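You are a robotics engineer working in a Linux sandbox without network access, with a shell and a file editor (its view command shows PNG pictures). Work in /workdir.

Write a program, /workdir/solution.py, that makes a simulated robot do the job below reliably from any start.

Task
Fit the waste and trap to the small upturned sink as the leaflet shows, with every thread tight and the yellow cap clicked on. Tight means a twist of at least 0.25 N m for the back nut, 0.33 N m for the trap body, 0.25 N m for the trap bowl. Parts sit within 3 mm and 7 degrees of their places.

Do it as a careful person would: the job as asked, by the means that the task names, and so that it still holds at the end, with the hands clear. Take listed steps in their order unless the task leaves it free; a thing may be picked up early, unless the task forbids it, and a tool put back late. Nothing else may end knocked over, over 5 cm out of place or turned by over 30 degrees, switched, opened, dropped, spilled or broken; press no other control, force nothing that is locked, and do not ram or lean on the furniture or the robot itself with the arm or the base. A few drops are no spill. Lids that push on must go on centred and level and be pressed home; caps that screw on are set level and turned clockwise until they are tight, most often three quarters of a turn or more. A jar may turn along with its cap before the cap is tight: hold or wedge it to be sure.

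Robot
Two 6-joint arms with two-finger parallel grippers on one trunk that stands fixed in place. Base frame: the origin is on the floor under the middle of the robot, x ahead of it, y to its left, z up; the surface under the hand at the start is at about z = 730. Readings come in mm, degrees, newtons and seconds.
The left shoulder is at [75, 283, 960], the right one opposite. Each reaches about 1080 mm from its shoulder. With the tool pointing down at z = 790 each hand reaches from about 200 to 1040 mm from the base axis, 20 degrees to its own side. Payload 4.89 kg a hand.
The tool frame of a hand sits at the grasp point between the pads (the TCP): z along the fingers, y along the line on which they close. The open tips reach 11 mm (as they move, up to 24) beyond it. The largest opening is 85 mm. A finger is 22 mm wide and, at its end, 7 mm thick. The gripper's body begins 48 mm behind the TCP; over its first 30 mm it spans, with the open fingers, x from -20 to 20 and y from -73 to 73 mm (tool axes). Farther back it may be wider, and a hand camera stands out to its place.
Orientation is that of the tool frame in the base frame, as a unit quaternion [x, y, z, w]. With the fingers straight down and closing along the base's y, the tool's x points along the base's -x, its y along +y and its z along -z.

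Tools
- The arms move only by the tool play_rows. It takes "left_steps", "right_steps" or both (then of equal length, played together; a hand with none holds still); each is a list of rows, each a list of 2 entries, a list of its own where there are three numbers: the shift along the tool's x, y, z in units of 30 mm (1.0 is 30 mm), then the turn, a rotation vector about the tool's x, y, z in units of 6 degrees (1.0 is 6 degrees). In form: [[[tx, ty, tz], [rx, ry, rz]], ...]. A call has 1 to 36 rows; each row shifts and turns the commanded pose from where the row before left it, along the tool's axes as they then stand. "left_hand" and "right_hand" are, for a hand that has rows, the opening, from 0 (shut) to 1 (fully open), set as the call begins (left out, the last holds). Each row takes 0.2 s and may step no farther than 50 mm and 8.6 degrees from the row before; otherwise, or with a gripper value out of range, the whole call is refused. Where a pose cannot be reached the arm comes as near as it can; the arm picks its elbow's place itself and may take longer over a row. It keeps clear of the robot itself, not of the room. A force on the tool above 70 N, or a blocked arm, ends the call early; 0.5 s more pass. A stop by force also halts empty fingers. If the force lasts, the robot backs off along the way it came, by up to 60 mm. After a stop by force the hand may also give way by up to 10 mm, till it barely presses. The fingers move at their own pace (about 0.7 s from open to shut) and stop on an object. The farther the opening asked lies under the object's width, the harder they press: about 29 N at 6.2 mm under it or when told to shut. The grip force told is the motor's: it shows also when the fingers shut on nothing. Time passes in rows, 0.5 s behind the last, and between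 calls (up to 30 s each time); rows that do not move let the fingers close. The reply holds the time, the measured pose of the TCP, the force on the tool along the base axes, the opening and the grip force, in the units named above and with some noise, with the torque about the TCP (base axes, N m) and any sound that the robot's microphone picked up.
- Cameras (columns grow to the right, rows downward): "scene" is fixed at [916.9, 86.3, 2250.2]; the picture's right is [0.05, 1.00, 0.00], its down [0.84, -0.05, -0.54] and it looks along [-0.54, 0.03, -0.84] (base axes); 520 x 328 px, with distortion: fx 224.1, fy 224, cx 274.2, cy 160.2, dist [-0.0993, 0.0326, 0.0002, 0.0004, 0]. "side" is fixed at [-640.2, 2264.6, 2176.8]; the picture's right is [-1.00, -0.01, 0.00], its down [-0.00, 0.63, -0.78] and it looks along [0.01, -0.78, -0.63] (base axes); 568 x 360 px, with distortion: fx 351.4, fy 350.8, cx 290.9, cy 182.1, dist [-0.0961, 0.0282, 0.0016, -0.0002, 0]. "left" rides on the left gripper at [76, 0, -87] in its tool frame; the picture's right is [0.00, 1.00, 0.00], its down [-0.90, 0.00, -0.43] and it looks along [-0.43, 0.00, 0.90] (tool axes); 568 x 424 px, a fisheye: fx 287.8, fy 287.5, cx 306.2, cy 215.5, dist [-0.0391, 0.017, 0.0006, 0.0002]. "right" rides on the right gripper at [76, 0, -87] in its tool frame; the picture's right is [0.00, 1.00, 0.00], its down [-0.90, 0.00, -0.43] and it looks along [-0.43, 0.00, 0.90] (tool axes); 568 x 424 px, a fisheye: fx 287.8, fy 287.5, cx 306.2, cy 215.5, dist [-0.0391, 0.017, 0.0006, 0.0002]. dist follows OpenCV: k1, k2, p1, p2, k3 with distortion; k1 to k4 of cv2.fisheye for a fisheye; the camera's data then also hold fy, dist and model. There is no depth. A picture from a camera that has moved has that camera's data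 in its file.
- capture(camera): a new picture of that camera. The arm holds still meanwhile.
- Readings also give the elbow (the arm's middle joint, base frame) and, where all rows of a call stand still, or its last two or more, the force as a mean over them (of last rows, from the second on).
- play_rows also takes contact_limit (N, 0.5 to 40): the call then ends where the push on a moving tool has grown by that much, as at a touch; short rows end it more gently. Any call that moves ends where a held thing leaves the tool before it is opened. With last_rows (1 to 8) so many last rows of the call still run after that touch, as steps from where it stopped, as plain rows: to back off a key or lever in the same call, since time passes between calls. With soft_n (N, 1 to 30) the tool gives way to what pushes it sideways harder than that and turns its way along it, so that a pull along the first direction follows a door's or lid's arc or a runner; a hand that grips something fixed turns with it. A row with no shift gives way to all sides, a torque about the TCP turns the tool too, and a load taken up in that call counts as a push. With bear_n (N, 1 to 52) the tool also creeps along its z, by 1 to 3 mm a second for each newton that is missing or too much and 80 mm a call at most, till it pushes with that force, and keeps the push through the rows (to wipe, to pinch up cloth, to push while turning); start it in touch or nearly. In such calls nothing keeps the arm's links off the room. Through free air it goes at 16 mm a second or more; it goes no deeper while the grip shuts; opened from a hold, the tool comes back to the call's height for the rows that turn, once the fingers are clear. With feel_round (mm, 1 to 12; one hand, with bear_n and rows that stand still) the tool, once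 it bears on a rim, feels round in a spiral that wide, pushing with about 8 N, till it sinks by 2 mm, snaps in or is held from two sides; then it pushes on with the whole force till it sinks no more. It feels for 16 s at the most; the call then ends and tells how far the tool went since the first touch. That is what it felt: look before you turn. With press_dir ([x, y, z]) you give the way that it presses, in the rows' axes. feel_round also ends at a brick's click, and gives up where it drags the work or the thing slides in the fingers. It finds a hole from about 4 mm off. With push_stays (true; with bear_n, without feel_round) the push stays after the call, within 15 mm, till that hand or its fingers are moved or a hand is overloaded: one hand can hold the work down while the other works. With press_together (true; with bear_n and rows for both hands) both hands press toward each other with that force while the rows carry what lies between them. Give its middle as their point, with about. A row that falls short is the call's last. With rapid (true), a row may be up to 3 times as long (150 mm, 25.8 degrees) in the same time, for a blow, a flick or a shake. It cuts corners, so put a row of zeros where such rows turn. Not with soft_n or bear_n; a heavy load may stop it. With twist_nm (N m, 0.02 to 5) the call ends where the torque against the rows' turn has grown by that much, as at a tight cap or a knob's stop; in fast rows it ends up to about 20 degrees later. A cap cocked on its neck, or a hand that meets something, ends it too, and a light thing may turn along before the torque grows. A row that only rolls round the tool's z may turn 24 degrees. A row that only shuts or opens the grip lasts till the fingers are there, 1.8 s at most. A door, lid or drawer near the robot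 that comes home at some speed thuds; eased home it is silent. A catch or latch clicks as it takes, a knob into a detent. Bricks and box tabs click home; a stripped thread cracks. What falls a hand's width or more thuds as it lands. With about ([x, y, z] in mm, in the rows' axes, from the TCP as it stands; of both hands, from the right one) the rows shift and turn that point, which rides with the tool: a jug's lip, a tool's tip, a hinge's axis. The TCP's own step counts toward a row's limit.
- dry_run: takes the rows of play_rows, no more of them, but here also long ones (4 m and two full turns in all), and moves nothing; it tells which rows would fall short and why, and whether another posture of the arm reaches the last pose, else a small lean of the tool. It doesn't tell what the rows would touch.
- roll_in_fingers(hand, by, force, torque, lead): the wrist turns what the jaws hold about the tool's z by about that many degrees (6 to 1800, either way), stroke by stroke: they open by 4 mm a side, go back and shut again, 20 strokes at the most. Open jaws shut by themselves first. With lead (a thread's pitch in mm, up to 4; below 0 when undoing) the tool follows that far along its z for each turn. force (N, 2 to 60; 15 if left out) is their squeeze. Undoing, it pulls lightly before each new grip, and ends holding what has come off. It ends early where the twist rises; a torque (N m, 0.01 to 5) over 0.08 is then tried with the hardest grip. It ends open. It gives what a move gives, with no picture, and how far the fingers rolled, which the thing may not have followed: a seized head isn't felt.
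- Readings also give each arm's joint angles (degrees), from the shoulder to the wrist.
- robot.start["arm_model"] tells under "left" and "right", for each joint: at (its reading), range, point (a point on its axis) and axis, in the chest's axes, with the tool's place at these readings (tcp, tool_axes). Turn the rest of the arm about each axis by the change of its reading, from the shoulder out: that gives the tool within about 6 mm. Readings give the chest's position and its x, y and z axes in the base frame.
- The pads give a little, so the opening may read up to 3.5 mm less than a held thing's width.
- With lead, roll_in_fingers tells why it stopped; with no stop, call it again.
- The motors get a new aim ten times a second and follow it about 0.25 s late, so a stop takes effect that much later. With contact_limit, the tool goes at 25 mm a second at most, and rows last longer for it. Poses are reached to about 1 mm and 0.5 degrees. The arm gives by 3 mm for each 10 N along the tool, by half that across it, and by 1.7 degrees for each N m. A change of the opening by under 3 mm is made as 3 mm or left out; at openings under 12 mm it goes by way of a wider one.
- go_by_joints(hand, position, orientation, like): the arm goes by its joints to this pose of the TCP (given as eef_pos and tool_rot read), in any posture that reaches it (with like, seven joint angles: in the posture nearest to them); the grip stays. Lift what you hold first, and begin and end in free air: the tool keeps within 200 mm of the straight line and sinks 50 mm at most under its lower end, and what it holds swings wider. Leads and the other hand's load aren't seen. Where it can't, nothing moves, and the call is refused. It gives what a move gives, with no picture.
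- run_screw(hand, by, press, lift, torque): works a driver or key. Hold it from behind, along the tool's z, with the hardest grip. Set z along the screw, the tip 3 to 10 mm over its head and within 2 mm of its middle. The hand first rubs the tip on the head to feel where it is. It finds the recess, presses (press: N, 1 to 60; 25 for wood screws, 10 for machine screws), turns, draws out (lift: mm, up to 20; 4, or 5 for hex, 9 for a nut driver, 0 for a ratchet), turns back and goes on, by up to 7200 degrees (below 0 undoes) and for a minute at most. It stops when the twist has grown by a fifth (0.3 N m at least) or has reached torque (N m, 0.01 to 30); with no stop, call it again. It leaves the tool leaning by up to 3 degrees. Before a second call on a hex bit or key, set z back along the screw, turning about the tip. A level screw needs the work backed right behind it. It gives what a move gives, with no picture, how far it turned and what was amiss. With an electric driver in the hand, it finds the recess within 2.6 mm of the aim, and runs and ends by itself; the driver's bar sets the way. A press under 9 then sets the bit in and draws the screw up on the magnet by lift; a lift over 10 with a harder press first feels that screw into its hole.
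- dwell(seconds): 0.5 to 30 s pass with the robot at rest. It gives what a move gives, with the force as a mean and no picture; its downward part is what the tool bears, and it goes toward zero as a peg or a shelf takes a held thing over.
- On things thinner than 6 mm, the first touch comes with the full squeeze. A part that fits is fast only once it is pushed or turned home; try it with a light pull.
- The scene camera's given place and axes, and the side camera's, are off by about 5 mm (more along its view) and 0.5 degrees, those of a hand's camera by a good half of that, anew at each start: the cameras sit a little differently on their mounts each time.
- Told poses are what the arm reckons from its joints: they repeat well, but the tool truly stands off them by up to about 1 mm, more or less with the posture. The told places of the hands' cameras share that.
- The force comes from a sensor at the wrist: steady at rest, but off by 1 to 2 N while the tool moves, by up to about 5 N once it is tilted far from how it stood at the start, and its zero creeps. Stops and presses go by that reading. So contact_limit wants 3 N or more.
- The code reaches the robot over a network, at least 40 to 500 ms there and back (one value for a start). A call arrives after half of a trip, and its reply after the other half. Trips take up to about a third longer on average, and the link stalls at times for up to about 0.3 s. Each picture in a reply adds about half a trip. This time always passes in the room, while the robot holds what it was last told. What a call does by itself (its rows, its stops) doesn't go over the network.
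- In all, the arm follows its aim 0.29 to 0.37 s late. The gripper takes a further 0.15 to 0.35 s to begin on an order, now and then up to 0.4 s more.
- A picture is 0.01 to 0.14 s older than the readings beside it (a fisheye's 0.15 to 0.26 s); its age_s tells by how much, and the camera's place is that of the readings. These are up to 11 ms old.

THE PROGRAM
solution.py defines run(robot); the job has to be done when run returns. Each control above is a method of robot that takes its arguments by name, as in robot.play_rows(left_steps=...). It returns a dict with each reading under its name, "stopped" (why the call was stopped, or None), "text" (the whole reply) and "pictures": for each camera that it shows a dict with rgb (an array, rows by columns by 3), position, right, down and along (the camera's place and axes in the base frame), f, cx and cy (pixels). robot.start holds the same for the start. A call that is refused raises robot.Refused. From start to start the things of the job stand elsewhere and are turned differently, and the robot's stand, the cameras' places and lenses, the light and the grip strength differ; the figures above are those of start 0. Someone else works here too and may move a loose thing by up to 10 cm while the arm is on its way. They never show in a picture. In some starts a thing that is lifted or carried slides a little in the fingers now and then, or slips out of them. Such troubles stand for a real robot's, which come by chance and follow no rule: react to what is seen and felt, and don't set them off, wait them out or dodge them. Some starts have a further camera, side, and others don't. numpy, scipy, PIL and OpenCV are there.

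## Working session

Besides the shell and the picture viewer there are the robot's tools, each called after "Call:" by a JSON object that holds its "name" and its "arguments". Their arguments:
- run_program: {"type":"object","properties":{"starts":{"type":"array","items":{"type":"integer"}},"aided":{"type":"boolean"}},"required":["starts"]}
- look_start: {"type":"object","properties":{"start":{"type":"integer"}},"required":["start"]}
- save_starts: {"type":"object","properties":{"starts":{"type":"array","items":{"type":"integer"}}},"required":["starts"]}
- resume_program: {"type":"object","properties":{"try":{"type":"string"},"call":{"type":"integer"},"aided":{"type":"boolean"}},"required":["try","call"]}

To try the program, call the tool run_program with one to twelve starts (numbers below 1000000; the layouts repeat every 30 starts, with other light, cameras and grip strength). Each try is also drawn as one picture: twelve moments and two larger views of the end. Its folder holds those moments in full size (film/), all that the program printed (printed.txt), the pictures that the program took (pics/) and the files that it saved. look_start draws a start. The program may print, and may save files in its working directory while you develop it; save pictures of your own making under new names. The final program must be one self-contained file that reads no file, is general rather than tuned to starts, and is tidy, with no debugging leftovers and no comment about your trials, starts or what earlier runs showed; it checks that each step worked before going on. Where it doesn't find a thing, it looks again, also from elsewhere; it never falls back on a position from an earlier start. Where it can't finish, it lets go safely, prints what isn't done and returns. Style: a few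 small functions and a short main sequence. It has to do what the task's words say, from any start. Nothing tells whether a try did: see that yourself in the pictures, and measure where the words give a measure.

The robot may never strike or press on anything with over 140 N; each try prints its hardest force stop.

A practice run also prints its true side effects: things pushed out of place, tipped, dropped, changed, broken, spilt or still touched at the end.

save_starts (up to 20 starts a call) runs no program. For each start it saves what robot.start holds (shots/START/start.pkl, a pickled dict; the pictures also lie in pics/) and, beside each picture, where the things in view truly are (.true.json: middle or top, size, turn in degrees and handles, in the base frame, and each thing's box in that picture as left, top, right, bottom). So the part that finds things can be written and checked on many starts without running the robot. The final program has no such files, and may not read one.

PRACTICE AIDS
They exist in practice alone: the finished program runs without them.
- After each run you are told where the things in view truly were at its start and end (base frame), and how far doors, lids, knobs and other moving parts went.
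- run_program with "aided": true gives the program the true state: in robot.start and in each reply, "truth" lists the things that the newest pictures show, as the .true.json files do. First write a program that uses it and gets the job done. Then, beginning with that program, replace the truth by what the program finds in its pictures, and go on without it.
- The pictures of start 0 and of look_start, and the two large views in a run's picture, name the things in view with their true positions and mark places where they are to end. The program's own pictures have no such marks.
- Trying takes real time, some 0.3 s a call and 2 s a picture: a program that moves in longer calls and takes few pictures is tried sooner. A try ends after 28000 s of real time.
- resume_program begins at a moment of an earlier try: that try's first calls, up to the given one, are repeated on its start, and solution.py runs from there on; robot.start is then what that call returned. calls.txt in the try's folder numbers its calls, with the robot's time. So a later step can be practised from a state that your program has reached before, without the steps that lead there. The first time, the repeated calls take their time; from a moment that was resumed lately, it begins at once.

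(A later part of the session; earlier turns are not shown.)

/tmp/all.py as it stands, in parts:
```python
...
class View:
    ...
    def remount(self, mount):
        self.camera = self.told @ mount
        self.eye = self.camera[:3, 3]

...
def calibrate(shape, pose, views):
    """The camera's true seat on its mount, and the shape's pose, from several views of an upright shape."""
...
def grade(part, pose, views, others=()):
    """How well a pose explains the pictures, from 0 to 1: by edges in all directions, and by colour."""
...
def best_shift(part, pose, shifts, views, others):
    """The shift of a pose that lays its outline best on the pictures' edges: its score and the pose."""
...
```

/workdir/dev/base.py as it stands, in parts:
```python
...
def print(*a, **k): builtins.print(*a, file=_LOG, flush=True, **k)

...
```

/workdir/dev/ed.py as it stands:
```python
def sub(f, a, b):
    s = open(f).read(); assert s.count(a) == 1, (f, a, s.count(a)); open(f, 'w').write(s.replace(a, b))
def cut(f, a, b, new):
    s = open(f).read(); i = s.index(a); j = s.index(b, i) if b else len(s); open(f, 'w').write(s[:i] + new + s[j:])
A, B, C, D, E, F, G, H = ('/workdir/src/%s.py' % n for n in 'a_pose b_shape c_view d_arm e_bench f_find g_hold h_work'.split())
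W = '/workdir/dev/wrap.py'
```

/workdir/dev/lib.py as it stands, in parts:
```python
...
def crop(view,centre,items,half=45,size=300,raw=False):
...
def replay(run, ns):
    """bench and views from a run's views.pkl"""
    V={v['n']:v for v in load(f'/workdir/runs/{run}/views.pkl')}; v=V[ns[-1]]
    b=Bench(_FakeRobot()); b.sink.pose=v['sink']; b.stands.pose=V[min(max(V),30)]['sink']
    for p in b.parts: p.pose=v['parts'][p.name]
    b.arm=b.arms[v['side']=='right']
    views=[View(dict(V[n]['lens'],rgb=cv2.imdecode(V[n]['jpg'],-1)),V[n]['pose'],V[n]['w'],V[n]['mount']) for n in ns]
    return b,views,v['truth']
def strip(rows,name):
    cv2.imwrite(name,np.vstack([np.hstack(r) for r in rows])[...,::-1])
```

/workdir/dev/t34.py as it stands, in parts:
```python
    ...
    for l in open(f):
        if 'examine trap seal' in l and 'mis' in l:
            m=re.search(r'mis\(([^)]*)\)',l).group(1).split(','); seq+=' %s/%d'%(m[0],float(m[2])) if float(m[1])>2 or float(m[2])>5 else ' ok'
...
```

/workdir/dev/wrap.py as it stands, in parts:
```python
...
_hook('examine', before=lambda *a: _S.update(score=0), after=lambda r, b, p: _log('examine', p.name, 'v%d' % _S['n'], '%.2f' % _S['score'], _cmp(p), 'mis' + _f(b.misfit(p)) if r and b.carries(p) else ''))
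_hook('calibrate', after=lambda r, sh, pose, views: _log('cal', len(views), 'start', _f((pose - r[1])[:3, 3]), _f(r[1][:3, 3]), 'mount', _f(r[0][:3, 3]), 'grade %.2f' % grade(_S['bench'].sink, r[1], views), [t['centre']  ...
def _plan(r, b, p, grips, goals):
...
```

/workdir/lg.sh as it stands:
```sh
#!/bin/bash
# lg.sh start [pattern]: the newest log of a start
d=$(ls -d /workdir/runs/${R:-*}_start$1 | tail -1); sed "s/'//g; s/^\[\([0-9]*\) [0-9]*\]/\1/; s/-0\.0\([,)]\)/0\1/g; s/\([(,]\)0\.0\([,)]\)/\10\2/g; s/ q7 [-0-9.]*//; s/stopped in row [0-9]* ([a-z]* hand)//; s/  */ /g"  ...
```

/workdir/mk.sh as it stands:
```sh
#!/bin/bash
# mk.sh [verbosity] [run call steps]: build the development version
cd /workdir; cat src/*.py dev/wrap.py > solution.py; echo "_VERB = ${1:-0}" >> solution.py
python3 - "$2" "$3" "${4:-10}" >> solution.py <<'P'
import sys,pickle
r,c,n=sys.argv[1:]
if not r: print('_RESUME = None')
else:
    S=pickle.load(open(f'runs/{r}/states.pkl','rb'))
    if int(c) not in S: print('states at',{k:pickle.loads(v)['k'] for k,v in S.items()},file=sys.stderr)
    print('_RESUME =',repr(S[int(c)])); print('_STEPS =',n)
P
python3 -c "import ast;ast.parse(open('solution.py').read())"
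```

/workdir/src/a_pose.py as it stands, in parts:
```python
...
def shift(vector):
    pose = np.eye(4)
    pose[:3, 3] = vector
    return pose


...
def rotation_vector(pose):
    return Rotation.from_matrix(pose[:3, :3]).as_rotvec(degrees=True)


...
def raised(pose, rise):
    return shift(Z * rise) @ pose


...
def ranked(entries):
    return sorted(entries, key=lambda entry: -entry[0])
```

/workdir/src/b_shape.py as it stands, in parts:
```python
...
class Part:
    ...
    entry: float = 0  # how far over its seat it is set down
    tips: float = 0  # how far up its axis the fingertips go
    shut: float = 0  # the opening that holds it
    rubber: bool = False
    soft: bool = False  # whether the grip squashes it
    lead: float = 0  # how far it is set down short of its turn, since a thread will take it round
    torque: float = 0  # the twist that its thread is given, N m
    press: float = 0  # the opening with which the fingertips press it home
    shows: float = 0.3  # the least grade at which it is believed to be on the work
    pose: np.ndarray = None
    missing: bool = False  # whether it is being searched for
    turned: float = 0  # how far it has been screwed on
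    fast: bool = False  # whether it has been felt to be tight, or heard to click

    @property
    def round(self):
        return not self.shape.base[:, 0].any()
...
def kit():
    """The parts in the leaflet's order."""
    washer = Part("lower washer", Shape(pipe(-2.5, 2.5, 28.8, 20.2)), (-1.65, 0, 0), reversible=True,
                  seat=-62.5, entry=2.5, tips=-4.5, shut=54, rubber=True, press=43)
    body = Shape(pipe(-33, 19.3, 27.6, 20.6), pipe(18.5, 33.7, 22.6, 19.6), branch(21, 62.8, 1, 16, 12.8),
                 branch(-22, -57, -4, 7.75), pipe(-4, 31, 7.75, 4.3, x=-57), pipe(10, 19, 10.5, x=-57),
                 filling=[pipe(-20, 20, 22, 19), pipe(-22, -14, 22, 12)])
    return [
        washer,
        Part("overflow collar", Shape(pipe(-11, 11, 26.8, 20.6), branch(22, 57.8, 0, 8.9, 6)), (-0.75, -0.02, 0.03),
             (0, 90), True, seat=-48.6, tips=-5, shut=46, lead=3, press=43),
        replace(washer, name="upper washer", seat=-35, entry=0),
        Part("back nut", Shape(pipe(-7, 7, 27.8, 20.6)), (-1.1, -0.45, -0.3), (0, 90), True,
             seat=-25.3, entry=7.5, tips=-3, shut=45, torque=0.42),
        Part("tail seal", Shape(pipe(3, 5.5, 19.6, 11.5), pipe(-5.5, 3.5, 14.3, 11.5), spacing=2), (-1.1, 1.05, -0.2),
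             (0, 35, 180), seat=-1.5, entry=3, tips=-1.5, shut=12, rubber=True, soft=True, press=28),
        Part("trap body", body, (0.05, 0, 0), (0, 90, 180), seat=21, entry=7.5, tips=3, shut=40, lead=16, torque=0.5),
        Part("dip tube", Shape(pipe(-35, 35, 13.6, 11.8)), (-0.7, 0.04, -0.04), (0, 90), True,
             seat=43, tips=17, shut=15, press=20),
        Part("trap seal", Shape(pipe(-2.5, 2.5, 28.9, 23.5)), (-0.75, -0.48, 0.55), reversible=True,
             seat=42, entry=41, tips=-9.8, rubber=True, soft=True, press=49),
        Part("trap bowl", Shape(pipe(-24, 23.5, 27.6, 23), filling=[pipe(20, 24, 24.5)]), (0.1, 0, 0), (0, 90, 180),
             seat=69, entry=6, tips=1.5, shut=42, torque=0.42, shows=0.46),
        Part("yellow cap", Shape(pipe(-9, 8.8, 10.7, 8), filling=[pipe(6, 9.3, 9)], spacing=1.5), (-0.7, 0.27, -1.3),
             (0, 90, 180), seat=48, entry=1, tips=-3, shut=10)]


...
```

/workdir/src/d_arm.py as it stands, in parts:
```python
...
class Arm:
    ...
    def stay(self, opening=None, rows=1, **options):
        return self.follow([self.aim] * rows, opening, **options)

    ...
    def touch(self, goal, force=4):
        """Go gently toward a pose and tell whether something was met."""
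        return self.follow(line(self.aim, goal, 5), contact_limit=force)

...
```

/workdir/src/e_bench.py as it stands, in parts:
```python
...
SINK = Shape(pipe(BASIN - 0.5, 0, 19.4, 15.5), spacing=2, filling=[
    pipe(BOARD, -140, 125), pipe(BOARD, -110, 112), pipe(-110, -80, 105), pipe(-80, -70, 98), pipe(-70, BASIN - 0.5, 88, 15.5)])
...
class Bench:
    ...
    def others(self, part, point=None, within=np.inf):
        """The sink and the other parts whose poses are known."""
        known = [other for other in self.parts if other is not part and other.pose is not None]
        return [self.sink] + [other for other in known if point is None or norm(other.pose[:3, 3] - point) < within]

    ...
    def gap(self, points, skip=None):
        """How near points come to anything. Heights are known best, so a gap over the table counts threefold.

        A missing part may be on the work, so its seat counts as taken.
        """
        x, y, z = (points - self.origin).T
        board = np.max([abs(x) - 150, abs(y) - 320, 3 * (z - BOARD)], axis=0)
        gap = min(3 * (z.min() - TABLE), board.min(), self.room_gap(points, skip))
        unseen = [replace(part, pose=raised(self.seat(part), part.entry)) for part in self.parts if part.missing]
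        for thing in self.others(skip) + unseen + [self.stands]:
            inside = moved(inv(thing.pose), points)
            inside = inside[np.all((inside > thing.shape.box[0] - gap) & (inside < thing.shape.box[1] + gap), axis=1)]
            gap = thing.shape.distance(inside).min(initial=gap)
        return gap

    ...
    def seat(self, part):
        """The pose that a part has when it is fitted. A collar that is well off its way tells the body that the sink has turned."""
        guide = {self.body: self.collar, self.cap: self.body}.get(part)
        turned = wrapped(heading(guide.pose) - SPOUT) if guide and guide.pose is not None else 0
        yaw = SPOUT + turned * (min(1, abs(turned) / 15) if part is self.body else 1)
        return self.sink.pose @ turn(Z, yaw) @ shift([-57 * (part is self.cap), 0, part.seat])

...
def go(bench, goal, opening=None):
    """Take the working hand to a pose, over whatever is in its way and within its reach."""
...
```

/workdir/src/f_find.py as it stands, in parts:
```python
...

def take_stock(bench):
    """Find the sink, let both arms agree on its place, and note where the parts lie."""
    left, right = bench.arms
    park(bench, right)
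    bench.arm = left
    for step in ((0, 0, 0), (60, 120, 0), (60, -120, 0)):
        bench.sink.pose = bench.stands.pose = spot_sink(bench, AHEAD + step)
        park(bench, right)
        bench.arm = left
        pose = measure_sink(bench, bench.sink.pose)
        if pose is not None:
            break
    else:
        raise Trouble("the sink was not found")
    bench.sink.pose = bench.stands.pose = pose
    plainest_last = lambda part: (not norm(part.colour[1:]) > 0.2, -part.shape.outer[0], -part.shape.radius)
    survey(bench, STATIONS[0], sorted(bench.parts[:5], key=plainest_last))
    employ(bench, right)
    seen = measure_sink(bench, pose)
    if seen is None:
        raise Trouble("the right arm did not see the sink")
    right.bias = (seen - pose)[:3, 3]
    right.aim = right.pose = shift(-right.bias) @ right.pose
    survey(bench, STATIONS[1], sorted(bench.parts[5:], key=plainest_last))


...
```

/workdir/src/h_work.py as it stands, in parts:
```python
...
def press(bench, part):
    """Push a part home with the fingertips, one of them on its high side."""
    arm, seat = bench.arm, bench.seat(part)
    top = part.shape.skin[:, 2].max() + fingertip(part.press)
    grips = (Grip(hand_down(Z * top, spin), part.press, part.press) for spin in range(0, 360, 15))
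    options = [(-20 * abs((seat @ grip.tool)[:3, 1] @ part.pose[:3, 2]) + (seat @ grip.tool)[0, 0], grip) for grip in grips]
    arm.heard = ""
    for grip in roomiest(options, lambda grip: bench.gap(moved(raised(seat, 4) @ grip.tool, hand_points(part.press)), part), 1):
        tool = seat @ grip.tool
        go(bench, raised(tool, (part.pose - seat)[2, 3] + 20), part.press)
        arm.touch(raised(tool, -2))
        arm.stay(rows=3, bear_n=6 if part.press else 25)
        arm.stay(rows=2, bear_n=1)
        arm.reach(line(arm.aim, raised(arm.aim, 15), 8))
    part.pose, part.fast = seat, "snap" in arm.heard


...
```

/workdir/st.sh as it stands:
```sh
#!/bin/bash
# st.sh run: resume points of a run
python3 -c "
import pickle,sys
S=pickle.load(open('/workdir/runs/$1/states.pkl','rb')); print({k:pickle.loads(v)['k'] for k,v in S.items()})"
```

```bash
cd /workdir; R=083 ./lg.sh 140 . 190 | grep -v "work moved" | sed -n '1,2p;12,60p' | cut -c1-175
```

```text
22 cal 9 start (-0.4,-2.0,-3.3) (420.4,-65.0,882.3) mount (0.8,-0.1,2.5) grade 0.70 [[420.0, -65.0, 811.0]]
28 survey back nut v11 0.77 (5.4,359.4,-142.9) t1 err(0.9,-0.7,2.4) tt0
67 survey dip tube v24 0.52 (4.1,-193.9,-106.8) t179 err(1.5,0.1,0.5) tt0
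73 examine dip tube v35 0.59 (3.3,-193.9,-107.0) t0 err(0.7,0.1,0.3) tt0 
80 examine lower washer v38 0.68 (-99.5,184.9,-130.5) t0 err(0.9,-0.1,0.8) tt0 
82 plan seat_goals open 73 room 3.0 tilt 0 yaw -15 -> (0,0,-60) tilt 0 yaw -0 room 3.4
88 picked w 58.0 (-99.4,185.0,-105.2) t0 err(1.0,0,0.1) tt2
91 in hand v40 w 58.0 slid (0.8,0,-0.6) (0,-0.1,0) (0.1,0.1,16.7) t1 err(-0.5,0.1,1.0) tt1
95 mouth (0,0.0)
96 letting go (0,-0.2,-58.3) t0 err(0.5,-0.2,1.0) tt4 w 58.0
104 examine lower washer v43 0.53 (0.1,0,-60.7) t0 err(0.5,-0.1,1.6) tt0 mis(0.3,1.8,0.4,0)
104 == DONE lower washer
110 examine overflow collar v46 0.70 (-4.7,184.8,-129.8) t0 y-0 err(0.2,-0.3,1.6) tt0 ty0 
112 plan seat_goals open 69 room 8.7 tilt 0 yaw -0 -> (0,0,-49) tilt 0 yaw -87 room 5.6
118 picked w 52.8 (-4.4,184.3,-104.1) t0 y-0 err(0.5,0.2,2.3) tt0 ty0
121 in hand v48 w 52.8 slid (1.0,0,0.5) (0,0,0.3) (0.4,-0.1,25.2) t0 y-87 err(0.6,0.4,1.6) tt0 ty-87
125 mouth (0,0.0)
127 letting go (0.5,0,-46.6) t0 y-87 err(-0.3,0.5,1.8) tt0 ty-86 w 52.8
135 examine overflow collar v51 0.64 (0.5,-0.6,-48.6) t0 y-86 err(0,-0.1,-0.3) tt0 ty-86 mis(0.3,0,0.0,4.1)
135 == DONE overflow collar
141 examine upper washer v54 0.68 (-99.8,269.9,-130.5) t0 err(0.6,-0.2,0.8) tt0 
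143 plan seat_goals open 73 room 3.0 tilt 0 yaw -30 -> (0,-0,-35) tilt 0 yaw -30 room 3.0
149 picked w 58.0 (-100.7,270.1,-105.1) t0 err(0.7,0.1,1.2) tt1
152 in hand v56 w 57.5 slid (0.4,0,-0.6) (0,0,0) (0.6,-0.1,16.4) t0 err(0.1,-0.2,1.7) tt1
163 bears (-0.5,1.9,2.2) (-0.02,0.00,0.02)
173 bears (-1.0,2.4,1.3) (-0.06,-0.15,0.02)
182 bears (-0.6,0,0.3) (0.09,-0.09,0.02)
193 bears (0.4,0.9,3.7) (0.02,0.07,-0.00)
204 bears (0.8,1.8,3.1) (0.13,-0.06,-0.03)
215 bears (-1.0,-0.3,1.4) (-0.09,0.03,0.01)
215 mouth (0.7,-0.7)
216 letting go (1.9,-0.7,-0.9) t0 err(-0.6,0.3,1.4) tt24 w 57.5
224 examine upper washer v59 0.56 (2.5,-1.6,-3.0) t29 err(0.9,0.3,1.3) tt29 mis(2.8,32.0,28.6,0)
229 pressed False (0.3,0.1,-35.0) t0 err(0.7,0.1,27.3) tt0
235 examine upper washer v62 0.41 (4.1,-3.0,-0.7) t27 err(1.5,-1.0,3.6) tt34 mis(4.4,34.3,26.7,0)
240 pressed False (0.8,0,-35.0) t0 err(1.2,0,27.3) tt0
246 examine upper washer v65 0.25 NONE 
252 examine upper washer v68 0.23 NONE 
258 survey upper washer v69 0.06 (-2.5,354.7,-149.7) t3 err(-2.1,354.6,-87.4) tt0
265 survey upper washer v72 0.11 (-132.7,-293.1,-137.9) t170 err(-132.3,-293.2,-75.6) tt0
272 survey upper washer v75 0.06 (-164.2,-224.1,-131.1) t142 err(-163.8,-224.2,-68.8) tt0
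278 survey upper washer v78 0.16 (174.9,6.7,-144.3) t28 err(175.4,6.7,-82.0) tt0
279 {} 11 (63.7,-12.1,23.9) F (-0.3,0.4,-0.4) Tz 0.0 w 85.3 : the force 
279 !! TROUBLE in go : the force on the tool passed its limit at 70 N (the readings are from after the stop); the commanded pose is now the measured one w 85.3
287 examine upper washer v83 0.06 NONE 
293 survey upper washer v84 0.01 (1.8,364.7,-153.5) t4 err(-4.8,365.6,-91.2) tt0
300 survey upper washer v87 0.11 (-132.9,-293.5,-145.2) t175 err(-139.5,-292.5,-82.9) tt0
307 survey upper washer v90 none
313 survey upper washer v93 0.20 (169.1,-51.6,-146.8) t9 err(79.5,-35.7,-83.5) tt168
320 examine upper washer v98 0.00 NONE 
327 examine upper washer v101 0.07 NONE 
```

```bash
cd /workdir; cat src/c_view.py | sed -n '14,264p'; cat dev/lib.py
```

```text
class View:
    """A picture of a hand's camera, with the pixels that the gripper leaves free."""

    def __init__(self, picture, hand, width, mount):
        self.lens, self.hand = picture, hand
        self.told = shift(picture["position"])
        self.told[:3, :3] = np.transpose([picture["right"], picture["down"], picture["along"]])
        self.remount(mount)
        rgb = picture["rgb"].astype(np.float32)
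        rows, columns = np.indices(rgb.shape[:2])
        free = (np.hypot(columns - picture["cx"], rows - picture["cy"]) < 1.01 * picture["f"]).astype(np.uint8)
        free[[0, -1]] = free[:, [0, -1]] = 0
        for block in hand_blocks(width)[:-3]:
            edges = (block[:, None, None] + block[:, None] * np.array([0, 1, 2])[:, None]) / np.array([1, 2, 3])[:, None]
            pixels = self.project(moved(hand, edges.reshape(-1, 3)))
            cv2.fillConvexPoly(free, cv2.convexHull(pixels.astype(np.int32)), 0)
        self.free = cv2.erode(free, np.ones((7, 7), np.uint8)).astype(np.float32)
        self.image = cv2.GaussianBlur(rgb, (0, 0), 0.7) / white_of(rgb[self.free > 0])
        slope = norm(self.image[:, 2:] - self.image[:, :-2], axis=2)
        self.grain = np.percentile(slope[self.free[:, 1:-1] > 0], 35) + 0.004
        logs = np.log(cv2.GaussianBlur(self.image, (0, 0), 0.8) + 0.03)
        self.colours = np.dstack([logs.mean(2), logs[..., 0] - logs[..., 1], logs[..., 2] - logs[..., 1]])
        self.strokes, self.likes = self.stroke_map(), {}

    def stroke_map(self):
        """Thin edges as cosine and sine of twice their normal's angle, then the free pixels and the edges' strength."""
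        across, down = (cv2.Sobel(self.image, -1, k, 1 - k) / 4 for k in (1, 0))
        doubled = np.dstack([(across ** 2 - down ** 2).sum(2), 2 * (across * down).sum(2)])
        doubled = cv2.GaussianBlur(doubled, (0, 0), 0.8)
        slope = np.sqrt(norm(doubled, axis=2))
        rise = np.maximum(slope - cv2.GaussianBlur(slope, (0, 0), 2.5) - 0.2 * self.grain, 0) ** 2
        strength = (rise / (rise + (0.6 * self.grain) ** 2) * self.free)[..., None]
        return cv2.GaussianBlur(np.dstack([unit(doubled) * strength, self.free, strength]).astype(np.float32), (0, 0), 1.7)

    def remount(self, mount):
        self.camera = self.told @ mount
        self.eye = self.camera[:3, 3]

    def project(self, points):
        x, y, z = (self.camera[:3, :3].T @ (points.reshape(-1, 3) - self.eye).T).astype(np.float32)
        lens, aside = self.lens, np.sqrt(x * x + y * y) + 1e-6
        angle = np.arctan2(aside, z)
        scale = angle * np.polyval(np.float32([*lens["dist"][::-1], 1]), np.minimum(angle, 1.3) ** 2) / aside
        pixels = np.stack([x * scale * lens["f"] + lens["cx"], y * scale * lens["fy"] + lens["cy"]], -1)
        return pixels.reshape(*points.shape[:-1], 2)

    def shows(self, points, pixels, others, skin=1.0):
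        seen = sample(self.free, pixels) > 0.9
        for other in others:
            back = inv(other.pose)
            seen &= ~other.shape.hides(moved(back, points), moved(back, self.eye), skin)
        return seen

    def likeness(self, part):
        """How much each pixel looks like the part's colour, from 0 to 1."""
        if part.colour not in self.likes:
            tint = norm(part.colour[1:])
            off = abs(self.colours - np.float32(part.colour))
            off[..., 0] = np.maximum(off[..., 0] - (0.6 if tint > 0.2 else 0.3), 0)
            self.likes[part.colour] = np.exp(-0.5 * off ** 2 @ np.float32([0.2, 0.15 + 0.12 * tint, 0.17 + 0.12 * tint]) ** -2)
        return self.likes[part.colour]

    def outline(self, shape, pose, others=()):
        """The shape's edges that show in this picture: points, pixels and normals in the picture."""
        points, tangents = shape.outline(moved(inv(pose), self.eye))
        points, tangents = moved(pose, points), tangents @ pose[:3, :3].T
        pixels = self.project(points)
        seen = np.flatnonzero(self.shows(points, pixels, others))
        cell = 0.85 * shape.spacing * self.lens["f"] / norm(pose[:3, 3] - self.eye)
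        seen = seen[np.unique(pixels[seen] // cell @ (1, 4096), return_index=True)[1]]
        normals = unit(self.project(points + tangents / 2) - pixels)[:, ::-1] * (1, -1)
        return points[seen], pixels[seen], normals[seen]

    def edges(self, pixels, normals, reach):
        """For each pixel, how far along its normal the likeliest edge lies, and how clear it is (0 to 1)."""
        steps = np.arange(-reach - 4, reach + 4.1, 0.5)
        line = pixels[:, None] + steps[:, None] * normals[:, None]
        along = normals[:, None, ::-1] * (1, -1)
        profile = sum(sample(self.image, line + side * along) for side in (-1.7, 0, 1.7)) / 3
        slope = norm(profile[:, 4:] - profile[:, :-4], axis=2)
        before, ridge, after = slope[:, 5:-7], slope[:, 6:-6], slope[:, 7:-5]
        rise = np.maximum(ridge - np.minimum(slope[:, :-12], slope[:, 12:]), 0) ** 2
        clear = rise / (rise + (2 * self.grain) ** 2) * ((ridge >= before) & (ridge > after))
        best = np.arange(len(pixels)), np.argmax(clear * rise ** 0.15 * np.exp(-2 * (steps[8:-8] / reach) ** 2), axis=1)
        fine = (after - before)[best] / np.maximum((2 * ridge - before - after)[best], 1e-6) / 4
        return steps[8:-8][best[1]] + np.clip(fine, -0.25, 0.25), clear[best]

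    def measure(self, shape, pose, reach, others=()):
        """Edge points, how each one's pixel moves with it, its miss in pixels, and its weight."""
        points, pixels, normals = self.outline(shape, pose, others)
        miss, clear = self.edges(pixels, normals, reach)
        pull = ((self.project(points[:, None] + np.eye(3) / 10) - pixels[:, None]) * normals[:, None]).sum(-1) * 10
        return points, pull, miss, clear / (1 + (3 * miss / reach) ** 2)


def white_of(colours):
    """The colour of the grey surfaces, which are the brighter of the least tinted pixels."""
    colours = colours[::7]
    tint = (colours.max(1) - colours.min(1)) / (colours.max(1) + 1)
    plain = colours[(tint < 0.33) & (colours[:, 1] > 0.5 * np.percentile(colours[:, 1], 90))]
    return np.median(plain if len(plain) > 100 else colours, axis=0) + 1


def fit(shape, pose, views, slack=(10, 10, 10, 20, 20, 20), reaches=(8, 6, 4, 3, 2, 2), others=(), frame=DOWN):
    """Move a shape until its edges lie on those of the pictures; slack is how far it may be off in the frame's axes."""
    axes = np.kron(np.eye(2), frame[:3, :3])
    change, stiffness = np.zeros(6), axes / np.square(slack) @ axes.T
    for reach in reaches:
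        points, pull, miss, weight = map(np.concatenate, zip(*(view.measure(shape, pose, reach, others) for view in views)))
        jacobian = np.hstack([pull, np.radians(cross(points - pose[:3, 3], pull))])
        weighted = jacobian.T * weight / reach ** 2
        step = np.linalg.solve(weighted @ jacobian + stiffness, weighted @ miss - stiffness @ change)
        change += step
        pose = shift(step[:3]) @ turn(step[3:], 1, pose[:3, 3]) @ pose
    return pose


def calibrate(shape, pose, views):
    """The camera's true seat on its mount, and the shape's pose, from several views of an upright shape."""
    mount, change = np.eye(4), np.zeros(9)
    stiffness = np.diag(1 / np.square([30, 30, 30, 3, 3, 3, 0.3, 0.3, 0.3]))
    for reach in (14, 10, 8, 6, 4, 3, 2, 2, 2):
        matrix, vector = stiffness.copy(), -stiffness @ change
        for view in views:
            points, pull, miss, weight = view.measure(shape, pose, reach)
            axes = view.camera[:3, :3]
            jacobian = np.hstack([pull, -pull @ axes, -np.radians(cross(points - view.eye, pull)) @ axes])
            weighted = jacobian.T * weight / reach ** 2
            matrix, vector = matrix + weighted @ jacobian, vector + weighted @ miss
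        step = np.linalg.solve(matrix, vector)
        change += step
        pose, mount = shift(step[:3]) @ pose, mount @ shift(step[3:6]) @ turn(step[6:], 1)
        for view in views:
            view.remount(mount)
    return mount, pose


# ---------------------------------------------------------------- finding

STEP = 3.0


def grade(part, pose, views, others=()):
    """How well a pose explains the pictures, from 0 to 1: by edges in all directions, and by colour."""
    core, likes, shown, due = moved(pose, part.shape.core), [], 0, 12
    for view in views:
        _, pixels, normals = view.outline(part.shape, pose, others)
        miss, clear = view.edges(pixels, normals, 3)
        shown += math.sqrt(abs(np.linalg.det(normals.T * (clear / (1 + miss ** 2)) @ normals)))
        due += math.sqrt(abs(np.linalg.det(normals.T @ normals)))
        pixels = view.project(core)
        likes += list(sample(view.likeness(part), pixels)[view.shows(core, pixels, others)])
    likes = sorted(likes)[len(likes) // 4:]
    return shown / due * math.sqrt(sum(likes) / (len(likes) + 2))


def resting_turns(part):
    """Poses over the origin in which the part rests on the plane z = 0."""
    for tilt in part.rests:
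        spins = (0,) if part.round or tilt % 180 == 0 else (-90, 90)
        full = 180 if part.reversible and part.round else 360
        yaws = (0,) if part.round and tilt % 180 == 0 else range(0, full, 12 if part.shape.radius > 30 else 30)
        for yaw, spin in product(yaws, spins):
            pose = turn(Z, yaw) @ turn(Y, tilt) @ turn(Z, spin)
            yield shift(-Z * moved(pose, part.shape.skin)[:, 2].min()) @ pose


def lattice(low, high, step=STEP):
    xs, ys = np.meshgrid(*(np.arange(a, b + step / 2, step) for a, b in zip(low[:2], high[:2])), indexing="ij")
    return np.dstack([xs, ys, 0 * xs])


def likely_spots(part, views, places, others, count):
    """The places of a lattice round which most curved edges of the part's colour show."""
    points = (places + Z * min(part.shape.length[0] / 2, 25)).reshape(-1, 3)
    size = 2 * round(min(part.shape.radius + 4, 42) / STEP) + 1
    disc = cv2.getStructuringElement(cv2.MORPH_ELLIPSE, (size, size)).astype(float)
    total, seen = 0, 0.3 * disc.sum()
    for view in views:
        pixels = view.project(points)
        like = view.likeness(part)
        strokes = view.strokes * cv2.dilate(cv2.blur(like, (3, 3)), np.ones((7, 7)))[..., None]
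        shown = view.shows(points, pixels, others, skin=-4)
        layers = np.c_[sample(strokes, pixels), sample(like, pixels), shown] * shown[:, None]
        sums = cv2.filter2D(layers.reshape(*places.shape[:2], -1), -1, disc, borderType=cv2.BORDER_CONSTANT)
        curved = sums[..., 3] - norm(sums[..., :2], axis=2)
        total = total + (curved + 0.02 * sums[..., 4]) * np.sqrt(abs(sums[..., 4]) / disc.sum())
        seen = seen + sums[..., 5]
    heat = cv2.GaussianBlur(total / seen, (0, 0), size / 6)
    spots, floor = [], 0.2 * heat.max()
    while len(spots) < count and heat.max() > floor:
        spots.append(places[np.unravel_index(heat.argmax(), heat.shape)])
        heat[norm((places - spots[-1])[..., :2], axis=2) < 36] = 0
    return spots


def best_shift(part, pose, shifts, views, others):
    """The shift of a pose that lays its outline best on the pictures' edges: its score and the pose."""
    edges, likes, seen = 0, 0, 20
    for view in views:
        points, _, normals = (values[::2] for values in view.outline(part.shape, pose, others))
        strokes = sample(view.strokes, view.project(points + shifts[:, None]))
        edges = edges + strokes[..., 0] @ (normals ** 2 @ (1, -1)) + strokes[..., 1] @ (2 * normals.prod(1))
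        core = moved(pose, part.shape.core[::1 + len(part.shape.core) // 16])
        likes = likes + sample(view.likeness(part), view.project(core + shifts[:, None])).mean(1) * strokes[..., 2].sum(1)
        seen = seen + strokes[..., 2].sum(1)
    scores = edges / seen * np.sqrt(likes / seen)
    return scores.max(), shift(shifts[scores.argmax()]) @ pose


def settle(part, pose, views, level, others, leans):
    """Fit a pose and the best of its leaning neighbours; the graded poses that are possible."""
    shifts = np.array(list(product(range(-9, 10, 3), range(-9, 10, 3), range(-9, 13, 3))), float)
    tipped = [turn(turn(Z, yaw + lean)[:3, 0], lean, pose[:3, 3]) @ pose for lean in leans for yaw in range(0, 360, 45)]
    starts = [start for _, start in ranked(best_shift(part, one, shifts, views, others) for one in tipped)[:3]]
    fitted = [fit(part.shape, start, views, others=others) for start in [pose] + starts]
    return [(grade(part, one, views, others), one) for one in fitted if plausible(part, one, level, others)]


def search(part, views, spots, level, others):
    """Graded poses of the part near the spots, the best first: tried lying flat, then leaning, then turned over."""
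    flat = []
    for spot in spots:
        shifts = lattice([-27] * 2, [27] * 2).reshape(-1, 3)
        shifts[:, 2] = level(spot + shifts) - spot[2]
        rough = ranked(best_shift(part, shift(spot) @ rest, shifts, views, others) for rest in resting_turns(part))
        kinds = [round(pose[2, 2], 1) for _, pose in rough]
        flat += [(grade(part, fit(part.shape, pose, views, others=others), views, others), pose)
                 for k, (_, pose) in enumerate(rough) if k < 4 or kinds[k] not in kinds[:k]]
    flat = ranked(flat)[:10]
    found = [entry for score, pose in flat if score > 0.3 * flat[0][0]
             for entry in settle(part, pose, views, level, others, (16, 30))]
    for change in (turn(X, 180), turn(Z, 180), np.eye(4)) if found else ():
        found += settle(part, ranked(found)[0][1] @ change, views, level, others, (9,))
    return ranked(found)


def polish(part, pose, views, others):
    """Fit again from close by, since an edge can be taken for its neighbour."""
    starts = [shift(step) @ pose for step in np.r_[np.eye(3), -np.eye(3)] * 2.5]
    fitted = [pose] + [fit(part.shape, start, views, reaches=(3, 3, 2, 2), others=others) for start in starts]
    return ranked((grade(part, one, views, others), one) for one in fitted)[0]


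def plausible(part, pose, level, others):
    """Whether the part would neither float nor sink into something."""
    skin = moved(pose, part.shape.skin)
    gap = (skin[:, 2] - level(skin)).min()
    nearest = min(other.shape.distance(moved(inv(other.pose), np.r_[skin, moved(pose, part.shape.core)])).min() for other in others)
    taken = any(other.shape is part.shape and norm((other.pose - pose)[:3, 3]) < 10 for other in others)
    return not taken and gap > -10 and min(gap, nearest + 8) < 14 and nearest > -3.2
import sys, pickle, glob, time
sys.path.insert(0,'/workdir/dev')
_src=''.join(open(f).read() for f in sorted(glob.glob('/workdir/src/*.py')))
open('/tmp/all.py','w').write(_src)
exec(compile(_src,'/tmp/all.py','exec'))
from geo import grid, save, bright, load
np.set_printoptions(precision=2,suppress=True,linewidth=200)
STARTS=[0,2,31,33,34,35,37,38,39,43,44,54,56,57]
def mk(v,mount=np.eye(4)): return View(v['pic'],v['pose'],v['w'],mount)
def tr(d,name): return [t for t in d['truth'] if t['name']==name][0]
def crop(view,centre,items,half=45,size=300,raw=False):
    c=view.project(np.array(centre,float)); h=half*view.lens['f']/norm(centre-view.eye); k=size/(2*h)
    M=np.array([[k,0,size/2-k*c[0]],[0,k,size/2-k*c[1]]])
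    im=np.clip(view.lens['rgb']/np.percentile(view.lens['rgb'],99)*255,0,255)*(0.6+0.4*view.free[...,None])
    im=cv2.warpAffine(im.astype(np.uint8),M,(size,size),flags=cv2.INTER_CUBIC)
    for shape,pose in items:
        for p in view.outline(shape,pose)[1]@M[:,:2].T+M[:,2]:
            cv2.circle(im,(int(p[0]*16),int(p[1]*16)),16,(255,0,255),-1,cv2.LINE_AA,4)
    return im
class _FakeRobot:
    def __init__(s): s.start=load(glob.glob('/workdir/shots/*/start.pkl')[0]); s.Refused=Exception
def replay(run, ns):
    """bench and views from a run's views.pkl"""
    V={v['n']:v for v in load(f'/workdir/runs/{run}/views.pkl')}; v=V[ns[-1]]
    b=Bench(_FakeRobot()); b.sink.pose=v['sink']; b.stands.pose=V[min(max(V),30)]['sink']
    for p in b.parts: p.pose=v['parts'][p.name]
    b.arm=b.arms[v['side']=='right']
    views=[View(dict(V[n]['lens'],rgb=cv2.imdecode(V[n]['jpg'],-1)),V[n]['pose'],V[n]['w'],V[n]['mount']) for n in ns]
    return b,views,v['truth']
def strip(rows,name):
    cv2.imwrite(name,np.vstack([np.hstack(r) for r in rows])[...,::-1])
```

```bash
cd /workdir/dev; cat > t137.py <<'E'
from lib import *
b,views,T=replay('083_start137',list(range(2,11)))
for v in views: v.remount(np.eye(4))
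rough=shift((527,-114,876))
shifts = np.array(list(product(range(-24, 25, 3), range(-24, 25, 3), range(-6, 7, 3))), float)
print(b.sink.pose[:3,3])
s,p=best_shift(b.sink,b.sink.pose,shifts,views,())
print(s,p[:3,3])
for d in ((0,0,0),(0,0,6),(-6,0,6),(-4,0,3),(0,0,12)):
    for v in views: v.remount(np.eye(4))
    m,q=calibrate(SINK,shift(d)@p,views); print(d,q[:3,3],m[:3,3],rotation_vector(m),'%.2f'%grade(b.sink,q,views))
for v in views: v.remount(np.eye(4))
t=shift((520,-115,882))
b2,v2,T2=replay('083_start140',[57,58,59,63,64,65])
strip([[crop(v,(520,-115,860),[(SINK,t)],55,200) for v in views[:6]],[crop(v,(422,-65,875),[],55,200) for v in v2]],'/workdir/m.png')
E
python3 t137.py
```

```text
[ 512. -108.  882.]
0.1289830002127156 [ 527. -114.  876.]
(0, 0, 0) [ 522.55 -114.87  876.56] [-3.59 -2.52  0.31] [-0.73 -0.15  0.01] 0.38
(0, 0, 6) [ 523.56 -114.55  881.08] [-2.98 -0.5  -2.91] [-0.46 -0.09 -0.12] 0.30
(-6, 0, 6) [ 519.9  -115.    881.93] [-5.88  1.27 -3.51] [-0.65 -0.17  0.1 ] 0.68
(-4, 0, 3) [ 520.04 -114.98  881.78] [-5.7   1.32 -3.35] [-0.61 -0.17  0.05] 0.66
(0, 0, 12) [ 525.18 -113.66  885.25] [-1.29  0.52 -2.12] [-0.17 -0.13 -0.15] 0.22
```

View /workdir/m.png

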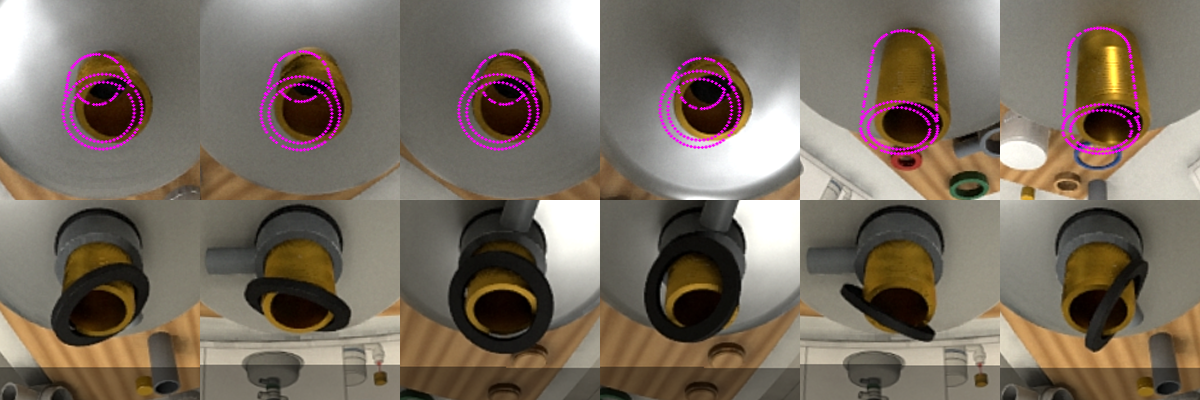

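```bash
cd /workdir; echo "cal grades: $(cat runs/0[68][0-9]_start*/log.txt | grep -a '] cal ' | sed 's/.*grade \([0-9.]*\).*/\1/' | sort | head -8 | tr '\n' ' ') of $(cat runs/0[68][0-9]_start*/log.txt | grep -ac '] cal ')"; for d in runs/06[369]_start* runs/083_start*; do grep -a "examine \(lower washer\|upper washer\|overflow\|tail seal\|dip tube\).*mis(\|pressed\|DONE" $d/log.txt | grep -a -B1 "pressed" | grep -a "examine" | grep -av "trap seal" | head -3 | sed "s#^.*examine#${d##*/}#; s/ v[0-9]* / /; s/(.*mis/ mis/" ; done | grep -v "_start13[57]"; echo; R=083 ./lg.sh 141 "trap seal|centred|pressed|unseat|plan|TROU" 135 | awk '$1>470 && $1<640' | sed 's/examine trap seal//; s/err([^)]*)//' | head -34
```

```text
cal grades: 0.38 0.52 0.59 0.61 0.61 0.61 0.61 0.61  of 118
063_start86 upper washer 0.57  mis(0.4,31.0,14.2,0.0)
066_start96 upper washer 0.61  mis(0.9,32.1,18.7,0.0)
066_start97 lower washer 0.54  mis(1.1,2.6,0.2,0.0)
066_start97 dip tube 0.44  mis(2.6,0.0,0.0,0.0)
066_start97 dip tube 0.44  mis(2.6,0.0,0.0,0.0)
069_start106 upper washer 0.58  mis(3.0,32.7,26.7,0.0)
069_start106 upper washer 0.60  mis(2.0,32.6,18.5,0.0)
069_start111 lower washer 0.52  mis(0.5,2.5,0.7,0.0)
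069_start117 upper washer 0.53  mis(0.6,31.5,14.8,0.0)
083_start133 lower washer 0.48  mis(0.6,2.6,1.4,0.0)
083_start140 upper washer 0.56  mis(2.8,32.0,28.6,0.0)
083_start140 upper washer 0.41  mis(4.4,34.3,26.7,0.0)

472 unseated (108.7,-200.1,-128.5) t0  tt19
478  v105 0.52 (107.9,-197.3,-129.1) t17  tt19 
480 plan seat_goals open 22 room 2.8 tilt 0 yaw 31 -> (3,5,83) tilt 0 yaw 90 room 5.4
497  v109 0.48 (-2.7,10.6,50.5) t27  tt33 mis(6.7,8.5,27.3,0)
500 centred tube (0.1,3.3,43.0) t0  tt1
506  v112 0.57 (-2.1,9.6,52.1) t28  tt28 mis(6.3,10.1,28.4,0)
509 centred tube (0.6,2.7,43.0) t0  tt0
515  v115 0.57 (-0.7,5.6,52.9) t21  tt21 mis(3.3,10.9,21.3,0)
518 centred tube (0.6,1.3,43.0) t0  tt0
524  v118 0.59 (-0.5,4.4,52.7) t20  tt20 mis(2.0,10.7,19.8,0)
529 pressed False (0.7,2.8,42.0) t0  tt22
535  v121 0.53 (-1.6,6.3,52.8) t22  tt22 mis(4.1,10.8,22.4,0)
538 centred tube (0.5,1.5,43.0) t0  tt0
544  v124 0.57 (-0.5,5.2,52.8) t20  tt21 mis(2.7,10.8,20.3,0)
549 pressed False (0.8,2.8,42.0) t0  tt23
555  v127 0.53 (-1.9,6.9,52.9) t23  tt23 mis(4.6,10.9,22.8,0)
558 centred tube (0.5,1.8,43.0) t0  tt0
564  v130 0.58 (-0.8,5.2,52.3) t20  tt20 mis(2.5,10.3,19.5,0)
569 pressed False (0.5,3.0,42.0) t0  tt23
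575  v133 0.53 (-1.3,7.1,52.7) t23  tt23 mis(4.4,10.7,22.9,0)
578 centred tube (0.4,1.8,43.0) t0  tt0
584  v136 0.56 (-1.0,6.2,53.1) t21  tt21 mis(3.5,11.1,20.9,0)
587 centred tube (0.5,1.8,43.0) t0  tt0
593  v139 0.60 (-0.6,4.7,52.6) t19  tt20 mis(2.0,10.6,19.3,0)
598 pressed False (0.6,3.0,42.0) t0  tt22
604  v142 0.55 (-1.5,6.1,53.0) t22  tt22 mis(3.8,11.0,22.3,0)
607 centred tube (0.5,1.7,43.0) t0  tt0
607 !! TROUBLE in install the trap seal would not go home w 68.3
615  v145 0.60 (-0.6,4.8,52.5) t19  tt20 mis(2.1,10.5,19.5,0)
621  v148 0.59 (-0.6,4.8,52.4) t20  tt20 mis(2.2,10.4,19.8,0)
624 centred tube (0.6,1.8,43.0) t0  tt0
630  v151 0.60 (-0.6,4.9,52.6) t19  tt20 mis(2.0,10.6,19.4,0)
635 pressed False (0.5,3.2,42.0) t0  tt22
```

```bash
cd /workdir; R=083 ./lg.sh 123 "trap seal|centred|pressed|unseat|plan|TROU" 135 | awk '$1>490' | sed 's/examine trap seal//; s/err([^)]*)//' | grep -v "centred\|pressed" | head -22; echo; R=083 ./lg.sh 133 "yellow|pressed|plan|TROU|heard|letting|in hand" 160 | awk '$1>660' | sed 's/examine yellow cap//' | sed -n '1,16p;34,60p'
```

```text
493  v116 0.53 (100.5,-185.1,-130.5) t0  tt0 
495 plan leaning_goals open 73 room 3.0 tilt 0 yaw -15 -> (117,-190,-121) tilt 0 yaw -15 room 6.8
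503 unseated (116.8,-189.7,-128.5) t0  tt19
509  v120 0.51 (114.8,-188.5,-128.8) t17  tt19 
511 plan seat_goals open 22 room 2.8 tilt 0 yaw 76 -> (4,2,83) tilt 0 yaw 90 room 5.4
528  v124 0.57 (-0.5,3.4,52.5) t20  tt21 mis(2.4,10.5,20.3,0)
537  v127 0.57 (-0.1,2.7,52.2) t19  tt19 mis(1.5,10.2,18.6,0)
548  v130 0.53 (-0.7,4.5,52.7) t22  tt22 mis(3.3,10.7,22.3,0)
557  v133 0.58 (0,2.1,51.8) t18  tt18 mis(1.1,9.8,18.1,0)
568  v136 0.55 (-0.8,4.2,52.7) t22  tt22 mis(3.2,10.7,22.3,0)
577  v139 0.57 (-0.1,2.6,51.9) t20  tt19 mis(1.4,9.9,20.2,0)
588  v142 0.51 (-4.2,4.5,51.0) t22  tt27 mis(5.8,9.0,22.0,0)
597  v145 0.59 (0,2.1,53.0) t22  tt22 mis(2.8,11.0,22.0,0)
608  v148 0.58 (-1.0,2.9,52.9) t23  tt23 mis(4.0,10.9,22.5,0)
617  v151 0.60 (0.2,1.6,52.6) t20  tt21 mis(2.3,10.6,20.1,0)
628  v154 0.60 (-1.3,1.9,52.5) t20  tt21 mis(3.7,10.5,20.4,0)
637  v157 0.58 (0.8,0.6,51.5) t19  tt18 mis(1.4,9.5,18.5,0)
642 !! TROUBLE in install the trap seal would not go home w 49.2
650  v160 0.50 (2.8,0.2,42.0) t0  tt0 mis(0.8,0,0.0,0)
656  v163 0.51 (2.9,0.2,42.0) t0  tt0 mis(1.0,0,0.0,0)
656 == DONE trap seal
670 plan seat_goals open 70 room 8.4 tilt 0 yaw -1 -> (2,1,75) tilt 0 yaw 180 room 8.4

681  v150 0.67 (170.2,-98.5,-140.7) t90 err(0.1,-0.7,0) tt90 
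681 plan seat_goals none
683 plan table_goals open 34 room 3.0 tilt 35 yaw -174 -> (10,-220,-133) tilt 55 yaw 120 room 7.3
692 in hand v152 w 21.3 slid (1.2,0,0.8) (0,0,0.6) (9.8,-220.3,-118.2) t0 err(0.7,-1.5,0.6) tt179
693 letting go (9.9,-220.3,-132.7) t0 err(0.8,-1.5,0.1) tt180 w 21.3
701  v155 0.60 (9.0,-219.1,-131.4) t1 err(-0.2,-0.4,1.3) tt180 
703 plan seat_goals open 36 room 8.3 tilt 1 yaw -13 -> (-4,64,49) tilt 0 yaw -59 room 2.7
712 in hand v157 w 22.0 slid (0,0,0.1) (0,0,0) (-3.5,63.8,75.1) t0 err(0.4,-0.4,0.8) tt178
716 letting go (-4.5,64.6,60.3) t0 err(-0.6,0.4,0) tt180 w 22.0
724  v160 0.53 (-4.8,64.0,62.4) t5 err(0.1,-0.2,2.1) tt180 mis(0.9,14.4,5.3,0)
729 pressed False (-4.5,63.1,48.0) t0 err(-0.6,-2.1,-12.3) tt180
735  v163 0.51 (-4.5,64.3,61.9) t5 err(-0.6,-1.0,1.7) tt180 mis(1.2,13.9,5.1,0)
740 pressed False (-4.5,63.0,48.0) t0 err(0.4,-2.2,-12.3) tt180
746  v166 0.51 (-5.4,64.4,62.2) t4 err(-0.5,-0.8,1.9) tt180 mis(1.6,14.2,3.9,0)
751 pressed False (-4.5,63.1,48.0) t0 err(1.4,-1.1,-12.3) tt180
757  v169 0.50 (-5.8,64.1,62.4) t5 err(0.1,-0.1,2.2) tt180 mis(1.7,14.4,5.4,0)
850 !! TROUBLE in install the yellow cap would not go home w 0.0
858  v196 0.53 (-2.9,68.4,61.9) t3 err(0,-0.8,1.6) tt180 mis(5.1,13.9,3.5,0)
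864  v199 0.47 (-2.8,68.4,62.4) t5 err(0.1,-0.8,2.2) tt180 mis(5.0,14.4,5.1,0)
869 pressed False (-4.3,63.6,48.0) t0 err(-2.4,-5.6,-12.3) tt180
875  v202 0.48 (-2.2,68.7,62.3) t5 err(-0.4,-0.6,2.1) tt180 mis(5.7,14.3,4.9,0)
880 pressed False (-4.3,63.3,48.0) t0 err(-2.4,-5.9,-12.3) tt180
886  v205 0.49 (-1.9,69.0,61.9) t2 err(0,-0.2,1.6) tt180 mis(6.2,13.9,1.8,0)
891 pressed False (-4.2,63.3,48.0) t0 err(-3.4,-7.0,-12.3) tt180
897  v208 0.49 (-1.3,69.2,62.0) t4 err(-0.5,-1.0,1.8) tt180 mis(6.6,14.0,4.3,0)
902 pressed False (-4.3,63.3,48.0) t0 err(-3.4,-6.9,-12.3) tt180
908  v211 0.48 (-1.1,69.7,61.4) t3 err(-0.2,-0.6,1.1) tt180 mis(7.1,13.4,3.0,0)
913 {} 3 (-3.3,63.5,106.3) F (-0.4,-0.2,-0.2) Tz 0.01 w 0.0 [heard: thud, thud]
913 pressed False (-4.0,63.2,48.0) t0 err(-87.1,-223.0,178.7) tt90
919  v214 0.03 NONE 
925  v217 0.02 NONE 
931 survey yellow cap v218 0.12 (96.4,-268.3,-120.3) t25 err(15.2,-554.6,10.5) tt90
944  v226 0.48 (81.2,286.7,-129.6) t91 err(0,0.5,1.2) tt90 
950  v229 0.49 (81.1,286.7,-129.1) t91 err(0,0.5,1.7) tt90 
950 plan seat_goals none
952 plan table_goals open 34 room 7.3 tilt 46 yaw 78 -> (90,280,-133) tilt 45 yaw 90 room 7.3
954 !! TROUBLE in take_hold the yellow cap is no longer there w 34.8
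962  v233 0.51 (80.7,286.9,-129.5) t91 err(-0.4,0.6,1.2) tt90 
974  v239 0.49 (81.2,286.9,-129.3) t92 err(0,0.6,1.4) tt90 
974 plan seat_goals none
976 plan table_goals open 34 room 7.3 tilt 47 yaw -102 -> (90,280,-133) tilt 45 yaw -90 room 7.3
986 in hand v241 w 21.7 slid (-0.9,0,-0.6) (0,0,0.3) (90.1,279.6,-118.8) t0 err(0,1.3,0.9) tt1
987 letting go (89.8,280.3,-131.9) t0 err(-0.3,2.0,0.8) tt1 w 21.7
```

```bash
cd /workdir/dev; python3 - <<'E'
from ed import *
# calibration from several starts
cut(F, '    shifts = np.array(list(product(range(-24, 25, 3)', 'def take_stock(', '''    shifts = np.array(list(product(range(-24, 25, 3), range(-24, 25, 3), range(-6, 7, 3))), float)
    best = 0, None, None
    for offset in (0 * X, 5 * X, -5 * X, 5 * Y, -5 * Y):
        if len(views) >= 5 and best[0] < 0.6:
            for view in views:
                view.remount(shift(offset))
            mount, pose = calibrate(SINK, best_shift(bench.sink, rough, shifts, views, ())[1], shift(offset), views)
            best = ranked([best, (grade(bench.sink, pose, views), mount, pose)])[0]
    if best[0] < 0.45:
        return None
    _, bench.arm.mount, pose = best
    return pose


''')
sub(C, '''def calibrate(shape, pose, views):
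    """The camera's true seat on its mount, and the shape's pose, from several views of an upright shape."""
    mount, change = np.eye(4), np.zeros(9)
''', '''def calibrate(shape, pose, mount, views):
    """The camera's true seat on its mount and the shape's pose, from rough ones and several views of the upright shape."""
    change = np.zeros(9)
''')
sub(W, "after=lambda r, sh, pose, views:", "after=lambda r, sh, pose, m, views:")
sub(C, "Z * min(part.shape.length[0] / 2, 25)", "Z * np.clip(part.shape.length[0] / 2, 5, 25)")
# a missing part may lie any way on the work
sub(E, '''        A missing part may be on the work, so its seat counts as taken.
''', '''        A missing part may lie on the work in any way, so a ball of its size there counts as taken.
''')
sub(E, '''        unseen = [replace(part, pose=raised(self.seat(part), part.entry)) for part in self.parts if part.missing]
        for thing in self.others(skip) + unseen + [self.stands]:
''', '''        for part in (part for part in self.parts if part.missing):
            centre = self.seat(part)[:3, 3] + Z * max(part.entry, -part.seat)
            gap = min(gap, norm(points - centre, axis=1).min() - part.shape.radius - 5)
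        for thing in self.others(skip) + [self.stands]:
''')
# spreading press
sub(B, "shut=54, rubber=True, press=43)", "shut=54, rubber=True, press=50, spread=11)")
sub(B, "rubber=True, soft=True, press=49)", "rubber=True, soft=True, press=49, spread=10)")
sub(B, '''    shows: float''', '''    spread: float = 0  # by how much they spread to that opening as they bear on it
    shows: float''')
sub(H, '''    """Push a part home with the fingertips, one of them on its high side."""''',
       '''    """Push a part home with the fingertips, one of them on its high side. By spreading, they draw a ring off a rim."""''')
sub(H, '''        go(bench, raised(tool, (part.pose - seat)[2, 3] + 20), part.press)
        arm.touch(raised(tool, -2))
''', '''        go(bench, raised(tool, (part.pose - seat)[2, 3] + 25), part.press - part.spread)
        if part.spread and arm.touch(raised(tool, -2), 3):
            arm.stay(part.press, rows=4, bear_n=3)
        arm.touch(raised(tool, -2))
''')
E
cd ..; for r in 141 123 140 135; do ./st.sh 083_start$r | tr -d ' {}' | tr ',' '\n' | grep -E ":(7|2|0)$" | head -12 | tr '\n' ' '; echo; done; ./mk.sh 1 083_start141 615 1
```

```text
67:0 92:0 129:2 153:2 456:7 472:7 491:7 500:7 509:7 518:7 529:7 538:7 
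69:0 86:0 110:0 147:2 171:2 487:7 503:7 522:7 531:7 542:7 551:7 562:7 
73:0 98:0 135:2 218:2 229:2 240:2 281:2 348:2 379:2 403:2 468:2 521:2 
69:0 94:0 100:0 106:0 112:0 118:0 124:0 130:0 136:0 142:0 148:0 154:0 
```

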